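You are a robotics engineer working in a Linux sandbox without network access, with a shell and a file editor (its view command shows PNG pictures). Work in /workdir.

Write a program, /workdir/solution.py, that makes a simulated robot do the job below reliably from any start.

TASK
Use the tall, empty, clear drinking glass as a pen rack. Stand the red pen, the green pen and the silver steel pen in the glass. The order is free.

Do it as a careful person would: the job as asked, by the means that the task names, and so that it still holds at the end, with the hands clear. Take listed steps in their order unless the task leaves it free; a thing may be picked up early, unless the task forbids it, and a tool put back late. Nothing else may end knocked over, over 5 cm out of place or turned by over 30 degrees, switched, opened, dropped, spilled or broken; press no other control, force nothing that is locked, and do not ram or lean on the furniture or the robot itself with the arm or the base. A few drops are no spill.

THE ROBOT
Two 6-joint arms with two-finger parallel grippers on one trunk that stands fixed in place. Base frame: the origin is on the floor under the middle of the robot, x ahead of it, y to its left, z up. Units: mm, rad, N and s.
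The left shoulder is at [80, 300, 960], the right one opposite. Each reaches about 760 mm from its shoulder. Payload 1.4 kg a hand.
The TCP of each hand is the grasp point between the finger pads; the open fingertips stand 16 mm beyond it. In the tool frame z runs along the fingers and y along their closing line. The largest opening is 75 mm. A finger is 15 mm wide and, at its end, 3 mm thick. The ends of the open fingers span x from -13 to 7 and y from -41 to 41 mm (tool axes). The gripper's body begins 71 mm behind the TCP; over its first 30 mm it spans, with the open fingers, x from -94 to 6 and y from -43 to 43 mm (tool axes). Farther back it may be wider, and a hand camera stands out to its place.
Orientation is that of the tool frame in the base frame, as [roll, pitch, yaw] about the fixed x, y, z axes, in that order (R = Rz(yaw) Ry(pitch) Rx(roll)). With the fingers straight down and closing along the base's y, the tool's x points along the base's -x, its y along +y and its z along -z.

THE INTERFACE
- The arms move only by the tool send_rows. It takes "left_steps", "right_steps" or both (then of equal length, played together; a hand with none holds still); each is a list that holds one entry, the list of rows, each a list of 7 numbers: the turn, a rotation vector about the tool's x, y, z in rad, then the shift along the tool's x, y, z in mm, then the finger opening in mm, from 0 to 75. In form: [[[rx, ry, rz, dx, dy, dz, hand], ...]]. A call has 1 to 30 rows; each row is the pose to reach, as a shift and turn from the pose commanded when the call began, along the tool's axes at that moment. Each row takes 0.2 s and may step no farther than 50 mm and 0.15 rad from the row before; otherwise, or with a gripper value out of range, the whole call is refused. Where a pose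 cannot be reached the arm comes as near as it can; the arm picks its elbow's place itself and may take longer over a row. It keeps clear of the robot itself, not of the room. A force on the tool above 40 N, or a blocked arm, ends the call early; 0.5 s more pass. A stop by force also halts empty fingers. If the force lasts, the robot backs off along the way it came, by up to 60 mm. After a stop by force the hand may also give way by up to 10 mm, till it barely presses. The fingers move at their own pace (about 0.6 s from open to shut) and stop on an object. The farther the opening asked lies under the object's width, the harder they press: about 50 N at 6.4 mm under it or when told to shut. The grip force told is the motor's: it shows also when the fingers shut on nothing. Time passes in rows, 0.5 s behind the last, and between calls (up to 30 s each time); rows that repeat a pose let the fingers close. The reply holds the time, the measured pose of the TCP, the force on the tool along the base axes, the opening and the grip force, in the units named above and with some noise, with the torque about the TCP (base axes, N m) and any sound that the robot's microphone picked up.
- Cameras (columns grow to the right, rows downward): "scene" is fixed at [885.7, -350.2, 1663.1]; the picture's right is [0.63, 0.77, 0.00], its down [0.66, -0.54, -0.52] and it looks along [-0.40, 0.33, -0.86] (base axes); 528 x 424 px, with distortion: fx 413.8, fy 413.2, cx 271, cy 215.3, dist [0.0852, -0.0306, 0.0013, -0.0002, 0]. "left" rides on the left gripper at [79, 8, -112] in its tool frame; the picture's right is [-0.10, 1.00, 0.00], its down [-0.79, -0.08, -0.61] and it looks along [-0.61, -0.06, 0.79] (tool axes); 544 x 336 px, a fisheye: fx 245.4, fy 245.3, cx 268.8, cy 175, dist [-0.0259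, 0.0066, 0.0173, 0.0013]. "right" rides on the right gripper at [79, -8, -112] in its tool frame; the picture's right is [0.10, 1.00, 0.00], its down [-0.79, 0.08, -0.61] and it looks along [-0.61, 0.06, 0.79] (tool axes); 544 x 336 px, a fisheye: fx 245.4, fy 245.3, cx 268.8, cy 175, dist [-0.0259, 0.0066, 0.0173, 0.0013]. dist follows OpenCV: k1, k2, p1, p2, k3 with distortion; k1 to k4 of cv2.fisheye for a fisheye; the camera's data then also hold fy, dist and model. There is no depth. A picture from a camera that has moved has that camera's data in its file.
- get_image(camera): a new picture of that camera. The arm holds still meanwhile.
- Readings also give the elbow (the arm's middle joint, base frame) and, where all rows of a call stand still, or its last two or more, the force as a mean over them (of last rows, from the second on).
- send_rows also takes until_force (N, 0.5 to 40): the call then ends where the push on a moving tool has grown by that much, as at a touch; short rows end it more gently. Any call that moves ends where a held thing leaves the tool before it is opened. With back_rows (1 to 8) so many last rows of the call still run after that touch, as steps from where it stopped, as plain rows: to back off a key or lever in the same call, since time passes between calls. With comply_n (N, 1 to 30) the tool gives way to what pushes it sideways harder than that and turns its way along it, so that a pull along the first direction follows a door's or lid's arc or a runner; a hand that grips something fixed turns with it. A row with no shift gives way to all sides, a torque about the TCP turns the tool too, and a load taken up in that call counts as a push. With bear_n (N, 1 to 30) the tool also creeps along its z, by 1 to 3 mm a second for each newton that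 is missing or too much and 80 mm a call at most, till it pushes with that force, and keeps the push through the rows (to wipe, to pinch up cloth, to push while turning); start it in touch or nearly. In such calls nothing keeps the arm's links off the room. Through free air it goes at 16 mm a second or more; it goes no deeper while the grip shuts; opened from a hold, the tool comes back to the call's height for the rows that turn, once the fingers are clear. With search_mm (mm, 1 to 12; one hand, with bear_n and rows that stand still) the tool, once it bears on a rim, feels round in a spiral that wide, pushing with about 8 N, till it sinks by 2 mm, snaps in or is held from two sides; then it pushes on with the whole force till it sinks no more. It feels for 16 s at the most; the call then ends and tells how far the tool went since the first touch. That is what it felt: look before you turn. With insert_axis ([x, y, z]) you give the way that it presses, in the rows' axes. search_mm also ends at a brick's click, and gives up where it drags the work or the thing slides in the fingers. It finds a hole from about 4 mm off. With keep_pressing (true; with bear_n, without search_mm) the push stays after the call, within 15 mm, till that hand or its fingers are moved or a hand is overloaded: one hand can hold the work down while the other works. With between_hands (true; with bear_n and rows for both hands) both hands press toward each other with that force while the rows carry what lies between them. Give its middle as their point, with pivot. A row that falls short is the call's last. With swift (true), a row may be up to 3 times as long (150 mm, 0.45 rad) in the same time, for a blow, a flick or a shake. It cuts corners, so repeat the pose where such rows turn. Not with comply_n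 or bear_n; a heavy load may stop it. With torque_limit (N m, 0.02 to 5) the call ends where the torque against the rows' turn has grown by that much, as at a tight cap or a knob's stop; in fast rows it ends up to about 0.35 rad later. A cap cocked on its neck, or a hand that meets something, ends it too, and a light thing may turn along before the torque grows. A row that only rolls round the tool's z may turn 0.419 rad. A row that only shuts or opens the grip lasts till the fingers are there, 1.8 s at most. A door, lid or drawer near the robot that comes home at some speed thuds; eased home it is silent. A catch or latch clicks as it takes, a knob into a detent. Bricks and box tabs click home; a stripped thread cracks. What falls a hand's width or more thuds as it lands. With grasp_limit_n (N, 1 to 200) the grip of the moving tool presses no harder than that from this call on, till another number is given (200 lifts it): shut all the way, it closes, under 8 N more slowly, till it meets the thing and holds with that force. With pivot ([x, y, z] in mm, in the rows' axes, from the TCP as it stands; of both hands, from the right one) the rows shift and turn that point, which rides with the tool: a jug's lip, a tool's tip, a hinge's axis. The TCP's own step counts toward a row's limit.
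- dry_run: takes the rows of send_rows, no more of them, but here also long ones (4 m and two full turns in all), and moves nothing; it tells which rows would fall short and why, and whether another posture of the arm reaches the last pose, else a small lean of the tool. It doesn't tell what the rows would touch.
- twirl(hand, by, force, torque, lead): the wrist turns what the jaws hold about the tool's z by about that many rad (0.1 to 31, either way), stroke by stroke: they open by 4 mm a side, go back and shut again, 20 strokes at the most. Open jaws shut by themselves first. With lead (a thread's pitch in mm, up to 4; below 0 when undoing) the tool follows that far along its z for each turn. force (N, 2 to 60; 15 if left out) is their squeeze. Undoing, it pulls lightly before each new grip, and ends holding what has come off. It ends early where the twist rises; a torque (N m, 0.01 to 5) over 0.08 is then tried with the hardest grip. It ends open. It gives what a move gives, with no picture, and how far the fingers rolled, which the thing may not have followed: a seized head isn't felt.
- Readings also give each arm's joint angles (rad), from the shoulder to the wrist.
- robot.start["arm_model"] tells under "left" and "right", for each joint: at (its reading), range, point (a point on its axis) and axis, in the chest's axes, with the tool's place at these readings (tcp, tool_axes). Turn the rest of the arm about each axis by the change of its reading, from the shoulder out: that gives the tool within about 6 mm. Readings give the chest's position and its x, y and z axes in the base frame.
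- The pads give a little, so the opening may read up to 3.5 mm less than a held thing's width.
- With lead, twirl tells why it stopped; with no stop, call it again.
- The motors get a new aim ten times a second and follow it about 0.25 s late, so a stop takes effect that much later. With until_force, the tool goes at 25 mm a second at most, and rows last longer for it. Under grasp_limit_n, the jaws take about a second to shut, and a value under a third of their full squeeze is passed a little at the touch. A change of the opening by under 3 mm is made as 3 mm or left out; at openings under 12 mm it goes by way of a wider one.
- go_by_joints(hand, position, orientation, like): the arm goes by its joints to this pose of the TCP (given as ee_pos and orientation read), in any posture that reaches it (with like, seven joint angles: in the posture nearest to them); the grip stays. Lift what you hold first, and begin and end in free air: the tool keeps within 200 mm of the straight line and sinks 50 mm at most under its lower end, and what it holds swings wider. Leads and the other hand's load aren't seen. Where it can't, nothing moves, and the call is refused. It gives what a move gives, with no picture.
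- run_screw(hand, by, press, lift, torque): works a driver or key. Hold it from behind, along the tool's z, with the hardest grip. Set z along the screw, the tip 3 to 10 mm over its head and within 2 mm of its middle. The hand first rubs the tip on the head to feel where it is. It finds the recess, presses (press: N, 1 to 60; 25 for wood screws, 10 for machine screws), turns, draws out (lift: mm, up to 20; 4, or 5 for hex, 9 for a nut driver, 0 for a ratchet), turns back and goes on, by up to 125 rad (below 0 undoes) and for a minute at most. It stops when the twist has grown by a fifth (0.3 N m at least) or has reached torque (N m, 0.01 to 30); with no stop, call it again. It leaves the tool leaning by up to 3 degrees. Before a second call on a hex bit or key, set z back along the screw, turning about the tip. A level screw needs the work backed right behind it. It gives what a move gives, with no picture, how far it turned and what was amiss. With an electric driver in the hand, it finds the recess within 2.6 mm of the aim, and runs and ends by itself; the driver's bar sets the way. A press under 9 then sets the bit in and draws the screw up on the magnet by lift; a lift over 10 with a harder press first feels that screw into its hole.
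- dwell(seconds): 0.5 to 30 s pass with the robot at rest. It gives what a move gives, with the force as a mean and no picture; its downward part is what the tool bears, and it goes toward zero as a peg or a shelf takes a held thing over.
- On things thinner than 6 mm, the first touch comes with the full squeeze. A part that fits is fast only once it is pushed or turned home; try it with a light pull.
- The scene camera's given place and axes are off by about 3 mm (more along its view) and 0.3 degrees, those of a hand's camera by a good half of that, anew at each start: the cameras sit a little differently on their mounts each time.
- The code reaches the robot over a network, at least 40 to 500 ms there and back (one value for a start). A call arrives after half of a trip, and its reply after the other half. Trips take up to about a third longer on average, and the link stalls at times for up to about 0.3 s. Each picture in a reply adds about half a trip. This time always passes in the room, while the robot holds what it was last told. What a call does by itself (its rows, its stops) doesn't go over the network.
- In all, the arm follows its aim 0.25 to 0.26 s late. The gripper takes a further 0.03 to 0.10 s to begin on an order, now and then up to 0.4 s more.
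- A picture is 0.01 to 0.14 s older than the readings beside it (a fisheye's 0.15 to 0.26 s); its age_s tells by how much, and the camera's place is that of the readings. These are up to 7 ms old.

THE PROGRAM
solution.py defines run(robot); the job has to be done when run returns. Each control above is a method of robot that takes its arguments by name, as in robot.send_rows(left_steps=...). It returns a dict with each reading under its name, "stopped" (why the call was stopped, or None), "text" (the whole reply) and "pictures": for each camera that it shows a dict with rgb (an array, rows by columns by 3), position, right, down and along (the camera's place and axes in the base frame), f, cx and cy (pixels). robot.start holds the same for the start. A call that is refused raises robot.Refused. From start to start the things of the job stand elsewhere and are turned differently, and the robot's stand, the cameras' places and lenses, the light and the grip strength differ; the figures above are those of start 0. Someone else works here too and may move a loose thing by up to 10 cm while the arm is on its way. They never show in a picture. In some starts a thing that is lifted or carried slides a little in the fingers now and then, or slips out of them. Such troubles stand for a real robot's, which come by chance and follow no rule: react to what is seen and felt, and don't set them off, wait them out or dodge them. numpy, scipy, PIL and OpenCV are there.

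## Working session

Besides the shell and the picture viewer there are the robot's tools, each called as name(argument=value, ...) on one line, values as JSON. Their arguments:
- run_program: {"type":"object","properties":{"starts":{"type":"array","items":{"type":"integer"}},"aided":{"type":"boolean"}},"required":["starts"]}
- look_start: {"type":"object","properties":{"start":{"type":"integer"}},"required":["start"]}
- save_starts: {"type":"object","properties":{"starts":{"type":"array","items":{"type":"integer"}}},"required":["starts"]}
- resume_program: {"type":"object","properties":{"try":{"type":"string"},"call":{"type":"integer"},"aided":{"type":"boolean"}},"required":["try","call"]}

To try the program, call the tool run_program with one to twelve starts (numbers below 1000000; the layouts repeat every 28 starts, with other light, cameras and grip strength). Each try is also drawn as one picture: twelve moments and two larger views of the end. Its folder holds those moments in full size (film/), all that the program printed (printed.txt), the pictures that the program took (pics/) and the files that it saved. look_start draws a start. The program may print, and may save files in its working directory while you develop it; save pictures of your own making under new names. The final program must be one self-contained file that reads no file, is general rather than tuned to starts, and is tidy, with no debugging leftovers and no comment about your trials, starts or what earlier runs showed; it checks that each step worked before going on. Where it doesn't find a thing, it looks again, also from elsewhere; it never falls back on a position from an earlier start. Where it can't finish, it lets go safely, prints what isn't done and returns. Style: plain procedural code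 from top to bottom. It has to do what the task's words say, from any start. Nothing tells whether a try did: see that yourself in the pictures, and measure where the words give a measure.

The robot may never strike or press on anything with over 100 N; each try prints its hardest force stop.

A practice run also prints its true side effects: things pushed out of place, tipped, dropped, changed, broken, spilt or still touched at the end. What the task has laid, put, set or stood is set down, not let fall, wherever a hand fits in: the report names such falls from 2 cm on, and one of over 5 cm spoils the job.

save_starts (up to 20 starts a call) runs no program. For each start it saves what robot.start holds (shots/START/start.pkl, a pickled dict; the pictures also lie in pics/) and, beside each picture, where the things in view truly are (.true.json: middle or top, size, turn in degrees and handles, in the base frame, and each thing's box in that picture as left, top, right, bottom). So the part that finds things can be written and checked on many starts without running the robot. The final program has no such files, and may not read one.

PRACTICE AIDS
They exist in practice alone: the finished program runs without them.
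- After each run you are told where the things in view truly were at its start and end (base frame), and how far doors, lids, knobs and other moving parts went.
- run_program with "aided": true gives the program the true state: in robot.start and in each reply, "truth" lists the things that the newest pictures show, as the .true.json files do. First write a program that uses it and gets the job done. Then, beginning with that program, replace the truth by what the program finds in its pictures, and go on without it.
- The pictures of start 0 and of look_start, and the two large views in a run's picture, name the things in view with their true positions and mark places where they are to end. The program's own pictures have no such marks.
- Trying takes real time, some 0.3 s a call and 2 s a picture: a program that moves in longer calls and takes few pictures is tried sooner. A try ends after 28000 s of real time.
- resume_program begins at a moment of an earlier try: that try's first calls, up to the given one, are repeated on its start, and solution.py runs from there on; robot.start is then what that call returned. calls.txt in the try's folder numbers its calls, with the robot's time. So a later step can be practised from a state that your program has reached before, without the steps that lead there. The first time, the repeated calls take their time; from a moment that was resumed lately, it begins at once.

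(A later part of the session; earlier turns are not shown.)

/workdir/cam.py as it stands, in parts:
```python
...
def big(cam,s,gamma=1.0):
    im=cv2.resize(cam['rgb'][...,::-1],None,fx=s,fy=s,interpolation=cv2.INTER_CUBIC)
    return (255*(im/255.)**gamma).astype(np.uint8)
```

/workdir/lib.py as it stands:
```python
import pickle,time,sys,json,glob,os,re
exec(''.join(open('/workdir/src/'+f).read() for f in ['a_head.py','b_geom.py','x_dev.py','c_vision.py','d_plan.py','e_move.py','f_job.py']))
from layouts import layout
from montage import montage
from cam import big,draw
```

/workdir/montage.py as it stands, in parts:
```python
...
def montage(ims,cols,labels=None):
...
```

```bash
cd /workdir && ls runs tmp && ls runs/011_start43 && cat tmp/heldview.py show.py montage.py cam.py && grep -v '^       [lr] t' runs/011_start43/printed.txt | cut -c1-220 | head -150
```

```text
runs:
003_start0
004_start2
005_start15
010_start2
011_start28
011_start31
011_start34
011_start37
011_start40
011_start43
011_start46
011_start49

tmp:
bottletest.py
closetest.py
closeview.py
crops.py
edgeview.py
endview.py
frames.py
glasstest.py
handview.py
heldview.py
m1.png
m2.png
ortho.py
pentest.py
penview.py
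plantest.py
pnp.py
tab.py
vistest.py
calls.txt
film
film.png
log.pkl
pics
printed.txt
solution.py
import sys; sys.path.insert(0,'.')
from lib import *
run=glob.glob(f'runs/{int(sys.argv[1]):03d}_*')[0]; L=pickle.load(open(run+'/log.pkl','rb'))
def P(i): e=L[i]; return prepare(e['cam'],e['camera'],e['read'])
ims=[];lab=[]
for a in sys.argv[2:]:
    i,b=map(int,a.split(',')); e=L[i]; w=e['world']; cam=P(i)
    if e['camera']!='scene': cam=aimed_at_glass(cam,w) or cam
    held=[(h,g) for h,g in e['held'].items() if g]
    if held:
        h,g=held[0]; pos,rot=pose_in(e['read'],h); tip=pos+rot@on_held_pen(g['lean'],g['ahead']); down=unit(tip-pos-rot@on_held_pen(g['lean'],0))
    else: tip=at_height(w['glass'],FLOOR); down=-UP
    mid=tip-65*down; al,ac=facing_axes(cam,mid,down); grid=plane_grid(mid,ac,al,(100,130),1.0)
    ch=changes(cam,P(b)); name=e['tag'].split()[1]
    ev=pen_evidence(ch,grid,1.0); ev2=pen_evidence(cam,grid,1.0)
    raw=sample(cam,cam['rgb'],grid)[...,::-1].copy(); raw[sample(cam,cam['clear'],grid)==0,0]=160
    ims+=[raw,np.clip((sample(cam,ch['rgb'],grid)[...,::-1].astype(float)-98)*3+128,0,255).astype(np.uint8),np.clip(ev[name]*200+60,0,255).astype(np.uint8),np.clip(ev2[name]*200+60,0,255).astype(np.uint8)]; lab+=[i,'','','']
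cv2.imwrite('tmp/m1.png',montage(ims,8,lab))
import sys,pickle,glob
from cam import *; from montage import montage
run=glob.glob(f'runs/{int(sys.argv[1]):03d}_*')[0]; cols=int(sys.argv[2]); 
L=pickle.load(open(f'{run}/log.pkl','rb'))
idx=[]
for a in sys.argv[3:]:
    if '-' in a: x,y=a.split('-'); idx+=list(range(int(x),int(y)+1))
    else: idx.append(int(a))
s=min(1.0,3/cols) if cols>=3 else 1.45
cv2.imwrite('tmp/m1.png',montage([big(L[i]['cam'],s,0.85) for i in idx],cols,[f"{i} {L[i]['tag']} {L[i]['camera']}" for i in idx]))
import sys,cv2,numpy as np
def montage(ims,cols,labels=None):
    h=max(i.shape[0] for i in ims); w=max(i.shape[1] for i in ims)
    rows=(len(ims)+cols-1)//cols
    M=np.zeros((rows*h,cols*w,3),np.uint8)
    for k,i in enumerate(ims):
        if i.ndim==2: i=cv2.cvtColor(i,cv2.COLOR_GRAY2BGR)
        r,c=divmod(k,cols); M[r*h:r*h+i.shape[0],c*w:c*w+i.shape[1]]=i
        if labels: cv2.putText(M,str(labels[k]),(c*w+4,r*h+16),0,0.55,(0,255,255),1,cv2.LINE_AA)
    return M
if __name__=='__main__':
    out=sys.argv[1]; cols=int(sys.argv[2]); fs=sys.argv[3:]
    cv2.imwrite(out,montage([cv2.imread(f) for f in fs],cols,[f[-28:] for f in fs]))
import numpy as np, cv2
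def axes(cam): return np.array([cam['right'],cam['down'],cam['along']],float)
def project(cam,P):
    X=(np.asarray(P,float)-cam['position'])@axes(cam).T; k=cam['dist']
    if cam['model']=='fisheye':
        r=np.hypot(X[...,0],X[...,1])+1e-9; t=np.arctan2(r,X[...,2]); t2=np.minimum(t*t,2.5)
        s=t*(1+t2*(k[0]+t2*(k[1]+t2*(k[2]+t2*k[3]))))/r; x,y=X[...,0]*s,X[...,1]*s
    else:
        z=np.maximum(X[...,2],1e-3); a,b=X[...,0]/z,X[...,1]/z; r2=np.minimum(a*a+b*b,1.2); s=1+r2*(k[0]+r2*(k[1]+r2*k[4]))
        x=a*s+2*k[2]*a*b+k[3]*(r2+2*a*a); y=b*s+k[2]*(r2+2*b*b)+2*k[3]*a*b
    return np.stack([cam['cx']+cam['f']*x,cam['cy']+cam['fy']*y],-1)
def rays(cam,px):
    px=np.asarray(px,float); K=np.array([[cam['f'],0,cam['cx']],[0,cam['fy'],cam['cy']],[0,0,1]])
    f=cv2.fisheye.undistortPoints if cam['model']=='fisheye' else cv2.undistortPoints
    n=f(px.reshape(-1,1,2),K,np.array(cam['dist'],float)).reshape(px.shape)
    d=np.concatenate([n,np.ones(n.shape[:-1]+(1,))],-1)@axes(cam)
    return d/np.linalg.norm(d,axis=-1,keepdims=True)
def on_level(cam,px,z):
    d=rays(cam,px); return cam['position']+d*((z-cam['position'][2])/d[...,2:3])
def draw(im,cam,P,col,s=1,closed=False):
    p=(project(cam,P)+0.5)*s-0.5
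    cv2.polylines(im,[np.clip(p*16,-1e6,1e6).round().astype(np.int32)],closed,col,1,cv2.LINE_AA,4)
def circle(c,r,z,n=40):
    t=np.linspace(0,2*np.pi,n); return np.c_[c[0]+r*np.cos(t),c[1]+r*np.sin(t),np.full(n,z)]
def draw_truth(im,cam,things,s=1):
    for t in things:
        if t['name'].endswith('pen'):
            a=np.radians(t['yaw']); u=np.array([np.cos(a),np.sin(a),0])*t['size'][0]/2
            draw(im,cam,np.array(t['centre'])+np.linspace(-1,1,9)[:,None]*u,(0,255,255),s)
        if 'glass' in t['name']:
            draw(im,cam,circle(t['centre'],38,895),(0,255,255),s); draw(im,cam,circle(t['centre'],30,780),(0,255,255),s)
def big(cam,s,gamma=1.0):
    im=cv2.resize(cam['rgb'][...,::-1],None,fx=s,fy=s,interpolation=cv2.INTER_CUBIC)
    return (255*(im/255.)**gamma).astype(np.uint8)
-- survey
   pic 0 scene ('pen', [522, 167, 785], 115, 0) ('drink', [649, -13, 838], 121, 0) ('pen', [464, -100, 785], -86, 0) ('steel', [409, 152, 785], -175, 0)
   bottle [670. 270.] 0.63 [ 360. -200.]
   glass [650. -15.] 0.63
   red {'xy': array([520.5, 167. ]), 'yaw': 2.01, 'score': 0.77}
   green {'xy': array([ 466.5, -100. ]), 'yaw': 4.78, 'score': 0.75}
   steel {'xy': array([418., 144.]), 'yaw': 0.1, 'score': 0.71}
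   {'name': 'steel', 'hand': 'left', 'flip': 3.14, 'lean': 0.09, 'roll': 0.0, 'ahead': 103.0, 'fetch': False, 'cost': 5.2}
-- watch
   pic 1 right ('pen', [522, 167, 785], 115, 0) ('drink', [649, -13, 838], 121, 0) ('pen', [464, -100, 785], -86, 0) ('steel', [409, 152, 785], -175, 0)
-- hover steel
   pic 2 left ('pen', [522, 167, 785], 115, 0) ('drink', [649, -13, 838], 121, 0) ('pen', [464, -100, 785], -86, 0) ('steel', [409, 152, 785], -175, 0)
   close {'xy': array([408. , 152.5]), 'yaw': -0.07, 'score': 0.52} [-10.    8.5] -10.0 0.0
-- touch steel
   pic 3 left ('pen', [522, 167, 785], 115, 0) ('drink', [649, -13, 838], 121, 0) ('pen', [464, -100, 785], -86, 0) ('steel', [409, 152, 785], -175, 0)
   close {'xy': array([415.5, 150. ]), 'yaw': -0.05, 'score': 0.56} [ 7.5 -2.5] 1.0 0.32
   miss -6.58 1.16 1.0 True
-- touch steel
   pic 4 left ('pen', [522, 167, 785], 115, 0) ('drink', [649, -13, 838], 121, 0) ('pen', [464, -100, 785], -86, 0) ('steel', [409, 152, 785], -175, 0)
   close {'xy': array([424., 150.]), 'yaw': -0.12, 'score': 0.51} [8.5 0. ] -4.0 0.22
   miss -7.59 1.78 -4.0 True
-- touch steel
   pic 5 left ('pen', [522, 167, 785], 115, 0) ('drink', [649, -13, 838], 121, 0) ('pen', [464, -100, 785], -86, 0) ('steel', [409, 152, 785], -175, 0)
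   close {'xy': array([439. , 153.5]), 'yaw': 0.07, 'score': 0.51} [15.   3.5] 11.0 0.12
   miss -15.69 -10.01 11.0 True
Starting afresh: the fingers do not get astride the steel pen
-- survey
   pic 6 scene ('pen', [522, 167, 785], 115, 0) ('drink', [649, -13, 838], 121, 0) ('pen', [464, -100, 785], -86, 0) ('steel', [409, 152, 785], -175, 0)
   bottle [670. 270.] 0.64 [ 360. -200.]
   glass [650. -15.] 0.63
   red {'xy': array([520.5, 167. ]), 'yaw': 2.01, 'score': 0.77}
   green {'xy': array([ 466.5, -100. ]), 'yaw': 4.78, 'score': 0.75}
   steel {'xy': array([419., 144.]), 'yaw': 0.1, 'score': 0.71}
   {'name': 'steel', 'hand': 'left', 'flip': 3.14, 'lean': 0.09, 'roll': 0.0, 'ahead': 103.0, 'fetch': False, 'cost': 5.2}
-- watch
   pic 7 right ('pen', [522, 167, 785], 115, 0) ('drink', [649, -13, 838], 121, 0) ('pen', [464, -100, 785], -86, 0) ('steel', [409, 152, 785], -175, 0)
-- hover steel
   pic 8 left ('pen', [522, 167, 785], 115, 0) ('drink', [649, -13, 838], 121, 0) ('pen', [464, -100, 785], -86, 0) ('steel', [409, 152, 785], -175, 0)
   close {'xy': array([412. , 151.5]), 'yaw': -0.09, 'score': 0.51} [-7.   7.5] -11.0 0.0
-- touch steel
   pic 9 left ('pen', [522, 167, 785], 115, 0) ('drink', [649, -13, 838], 121, 0) ('pen', [464, -100, 785], -86, 0) ('steel', [409, 152, 785], -175, 0)
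   close {'xy': array([413.5, 151.5]), 'yaw': -0.07, 'score': 0.52} [1.5 0. ] 1.0 0.42
   miss -0.98 -0.84 1.0 True
-- shut steel
-- lifted
   pic 10 scene ('pen', [522, 167, 785], 115, 0) ('drink', [649, -13, 838], 121, 0) ('pen', [464, -100, 785], -86, 0) ('steel', [412, 153, 835], 178, 1)
   glass [1.5 0. ] 0.53 [1.5 0. ] 0.53
-- above steel
   [ 0.88 -0.47] 4.32 3.29
   pic 11 scene ('pen', [522, 167, 785], 115, 0) ('drink', [649, -13, 838], 121, 0) ('pen', [464, -100, 785], -86, 0) ('steel', [650, -17, 1005], 167, 82)
   glass [0. 0.] 0.61 [0. 0.] 0.61
   pic 12 right ('pen', [522, 167, 785], 115, 0) ('drink', [649, -13, 838], 121, 0) ('pen', [464, -100, 785], -86, 0) ('steel', [650, -17, 1005], 167, 82)
   true offset [-5.43 -1.13 -5.08]
   centre [-10.56   2.1   23.53] 0.48
   pic 13 scene ('pen', [522, 167, 785], 115, 0) ('drink', [649, -13, 838], 121, 0) ('pen', [464, -100, 785], -86, 0) ('steel', [658, -22, 981], 166, 81)
   glass [0. 0.] 0.52 [0. 0.] 0.52
   pic 14 right ('pen', [522, 167, 785], 115, 0) ('drink', [649, -13, 838], 121, 0) ('pen', [464, -100, 785], -86, 0) ('steel', [658, -22, 981], 166, 81)
   true offset [-0.5  -1.94  0.61]
   centre [-2.95 -2.71 -0.41] 0.88
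-- second steel
   pic 15 right ('pen', [522, 167, 785], 115, 0) ('drink', [649, -13, 838], 121, 0) ('pen', [464, -100, 785], -86, 0) ('steel', [658, -22, 981], 166, 81)
   pic 16 left ('pen', [522, 167, 785], 115, 0) ('drink', [649, -13, 838], 121, 0) ('pen', [464, -100, 785], -86, 0) ('steel', [658, -22, 981], 166, 81)
-- bottom steel
   height -0.83 4.32
   pic 17 scene ('pen', [522, 167, 785], 115, 0) ('drink', [649, -13, 838], 121, 0) ('pen', [464, -100, 785], -86, 0) ('steel', [659, -18, 851], 168, 83)
   glass [ 0.  -1.5] 0.25 [ 1.5 -1.5] 0.24
   pic 18 right ('pen', [522, 167, 785], 115, 0) ('drink', [649, -13, 838], 121, 0) ('pen', [464, -100, 785], -86, 0) ('steel', [659, -18, 851], 168, 83)
   aimed [ 1. 23.  7.] 0.13 0.1
Once more: the glass is not seen around the steel pen
-- above steel
   [ 0.88 -0.47] 4.32 3.29
   pic 19 scene ('pen', [522, 167, 785], 115, 0) ('drink', [649, -13, 838], 121, 0) ('pen', [464, -100, 785], -86, 0) ('steel', [650, -18, 1007], 166, 82)
   glass [0. 0.] 0.61 [0. 0.] 0.61
   pic 20 right ('pen', [522, 167, 785], 115, 0) ('drink', [649, -13, 838], 121, 0) ('pen', [464, -100, 785], -86, 0) ('steel', [650, -18, 1007], 166, 82)
   true offset [-5.72 -1.97 -5.05]
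   centre [-9.83  0.9  25.44] 0.23
   pic 21 scene ('pen', [522, 167, 785], 115, 0) ('drink', [649, -13, 838], 121, 0) ('pen', [464, -100, 785], -86, 0) ('steel', [660, -23, 990], 170, 84)
   glass [0. 0.] 0.53 [0. 0.] 0.53
   pic 22 right ('pen', [522, 167, 785], 115, 0) ('drink', [649, -13, 838], 121, 0) ('pen', [464, -100, 785], -86, 0) ('steel', [660, -22, 990], 170, 84)
   true offset [-0.61 -1.47  0.82]
   centre [ 1.48 -3.79  8.28] 1.59
-- second steel
   pic 23 right ('pen', [522, 167, 785], 115, 0) ('drink', [649, -13, 838], 121, 0) ('pen', [464, -100, 785], -86, 0) ('steel', [660, -22, 989], 169, 84)
   pic 24 left ('pen', [522, 167, 785], 115, 0) ('drink', [649, -13, 838], 121, 0) ('pen', [464, -100, 785], -86, 0) ('steel', [660, -22, 989], 169, 84)
-- bottom steel
   height -0.53 4.32
   pic 25 scene ('pen', [522, 167, 785], 115, 0) ('drink', [649, -13, 838], 121, 0) ('pen', [464, -100, 785], -86, 0) ('steel', [662, -19, 851], 170, 84)
   glass [1.5 0. ] 0.24 [1.5 0. ] 0.24
   pic 26 right ('pen', [522, 167, 785], 115, 0) ('drink', [649, -13, 838], 121, 0) ('pen', [464, -100, 785], -86, 0) ('steel', [662, -19, 851], 170, 84)
   aimed [ 4.  7. 14.] 0.2 0.2
Once more: the glass is not seen around the steel pen
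-- above steel
   [ 0.88 -0.47] 4.32 3.29
   pic 27 scene ('pen', [522, 167, 785], 115, 0) ('drink', [649, -13, 838], 121, 0) ('pen', [464, -100, 785], -86, 0) ('steel', [652, -17, 1013], 167, 82)
   glass [0. 0.] 0.61 [0. 0.] 0.61
   pic 28 right ('pen', [522, 167, 785], 115, 0) ('drink', [649, -13, 838], 121, 0) ('pen', [464, -100, 785], -86, 0) ('steel', [652, -17, 1011], 166, 82)
   true offset [-5.3  -1.35 -8.07]
   centre [-7.65  1.84 29.41] 0.4
   pic 29 scene ('pen', [522, 167, 785], 115, 0) ('drink', [649, -13, 838], 121, 0) ('pen', [464, -100, 785], -86, 0) ('steel', [659, -21, 991], 169, 84)
   glass [0. 0.] 0.52 [0. 0.] 0.52
   pic 30 right ('pen', [522, 167, 785], 115, 0) ('drink', [649, -13, 838], 121, 0) ('pen', [464, -100, 785], -86, 0) ('steel', [659, -21, 990], 169, 84)
   true offset [-1.12 -1.9   3.53]
   centre [ 0.51 -2.73  8.28] 1.59
-- second steel
   pic 31 right ('pen', [522, 167, 785], 115, 0) ('drink', [649, -13, 838], 121, 0) ('pen', [464, -100, 785], -86, 0) ('steel', [659, -21, 990], 169, 84)
   pic 32 left ('pen', [522, 167, 785], 115, 0) ('drink', [649, -13, 838], 121, 0) ('pen', [464, -100, 785], -86, 0) ('steel', [659, -21, 990], 169, 84)
-- bottom steel
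   height -0.63 4.32
   pic 33 scene ('pen', [522, 167, 785], 115, 0) ('drink', [649, -13, 838], 121, 0) ('pen', [464, -100, 785], -86, 0) ('steel', [661, -19, 851], 170, 84)
   glass [ 0.  -1.5] 0.24 [ 1.5 -1.5] 0.24
   pic 34 right ('pen', [522, 167, 785], 115, 0) ('drink', [649, -13, 838], 121, 0) ('pen', [464, -100, 785], -86, 0) ('steel', [661, -19, 851], 170, 84)
   aimed [ 31. -58.  44.] 0.11 0.11
Once more: the glass is not seen around the steel pen
Starting afresh: the steel pen does not go into the glass
-- lay steel
-- survey
   pic 35 scene ('pen', [522, 167, 785], 115, 0) ('drink', [649, -13, 838], 121, 0) ('pen', [464, -100, 785], -86, 0) ('steel', [435, 158, 785], 78, 0)
   bottle [670. 270.] 0.64 [ 360. -200.]
   glass [650. -15.] 0.63
   red {'xy': array([520.5, 167. ]), 'yaw': 2.01, 'score': 0.77}
   green {'xy': array([ 466.5, -101. ]), 'yaw': 4.78, 'score': 0.75}
   steel {'xy': array([441. , 145.5]), 'yaw': 4.47, 'score': 0.79}
   {'name': 'steel', 'hand': 'left', 'flip': 0.0, 'lean': 0.17, 'roll': 0.0, 'ahead': 103.0, 'fetch': False, 'cost': 3.56}
-- watch
   pic 36 right ('pen', [522, 167, 785], 115, 0) ('drink', [649, -13, 838], 121, 0) ('pen', [464, -100, 785], -86, 0) ('steel', [435, 158, 785], 78, 0)
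-- hover steel
   pic 37 left ('pen', [522, 167, 785], 115, 0) ('drink', [649, -13, 838], 121, 0) ('pen', [464, -100, 785], -86, 0) ('steel', [435, 158, 785], 78, 0)
   close {'xy': array([431., 153.]), 'yaw': 4.47, 'score': 0.63} [-10.    7.5] 0.0 0.0
-- touch steel
   pic 38 left ('pen', [522, 167, 785], 115, 0) ('drink', [649, -13, 838], 121, 0) ('pen', [464, -100, 785], -86, 0) ('steel', [435, 158, 785], 78, 0)
   close {'xy': array([432.5, 159. ]), 'yaw': 4.43, 'score': 0.64} [1.5 6. ] -2.0 2.42
   miss -6.18 0.99 -2.0 True
-- touch steel
   pic 39 left ('pen', [522, 167, 785], 115, 0) ('drink', [649, -13, 838], 121, 0) ('pen', [464, -100, 785], -86, 0) ('steel', [435, 158, 785], 78, 0)
   close {'xy': array([434., 165.]), 'yaw': 4.42, 'score': 0.63} [1.5 6. ] -1.0 2.22
   miss -6.57 0.26 -1.0 True
-- touch steel
   pic 40 left ('pen', [522, 167, 785], 115, 0) ('drink', [649, -13, 838], 121, 0) ('pen', [464, -100, 785], -86, 0) ('steel', [435, 158, 785], 78, 0)
   close {'xy': array([436.5, 170.5]), 'yaw': 4.38, 'score': 0.62} [2.5 5.5] -2.0 2.02
   miss -5.79 1.27 -2.0 True
-- shut steel
-- lifted
   pic 41 scene ('pen', [522, 167, 785], 115, 0) ('drink', [649, -13, 838], 121, 0) ('pen', [464, -100, 785], -86, 0) ('steel', [435, 158, 829], 83, 14)
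   glass [0. 0.] 0.62 [0. 0.] 0.62
-- above steel
   [ 0.88 -0.47] 6.53 4.24
   pic 42 scene ('pen', [522, 167, 785], 115, 0) ('drink', [649, -13, 838], 121, 0) ('pen', [464, -100, 785], -86, 0) ('steel', [648, -23, 1000], 31, 82)
   glass [0. 0.] 0.54 [0. 0.] 0.54
   pic 43 right ('pen', [522, 167, 785], 115, 0) ('drink', [649, -13, 838], 121, 0) ('pen', [464, -100, 785], -86, 0) ('steel', [648, -23, 1000], 31, 82)
   true offset [ -7.82  -6.9  -15.11]
```

View /workdir/start0/pics/000_scene.png

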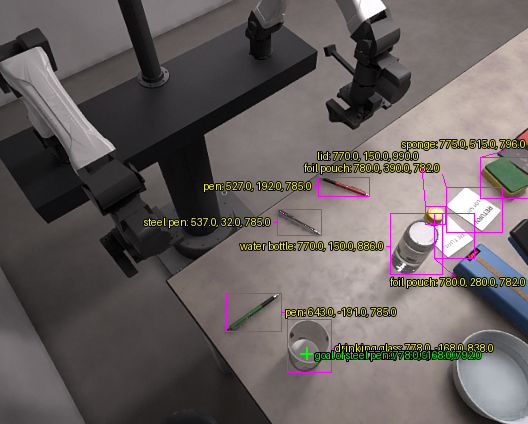

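```bash
cd /workdir && export OMP_NUM_THREADS=1 && cat > show.py <<'EOF'
import sys,pickle,glob
from cam import *; from montage import montage
a=sys.argv[1].split('_'); run=glob.glob(f'runs/{int(a[0]):03d}_start{a[1] if len(a)>1 else "*"}')[0]; cols=int(sys.argv[2]); 
L=pickle.load(open(f'{run}/log.pkl','rb'))
idx=[]
for a in sys.argv[3:]:
    if '-' in a: x,y=a.split('-'); idx+=list(range(int(x),int(y)+1))
    else: idx.append(int(a))
s=min(1.0,3/cols) if cols>=3 else 1.45
cv2.imwrite('tmp/m1.png',montage([big(L[i]['cam'],s,0.85) for i in idx],cols,[f"{i} {L[i]['tag']} {L[i]['camera']}" for i in idx]))
EOF
python show.py 11_43 3 0 1 11-18 10
```

```text
(no output)
```

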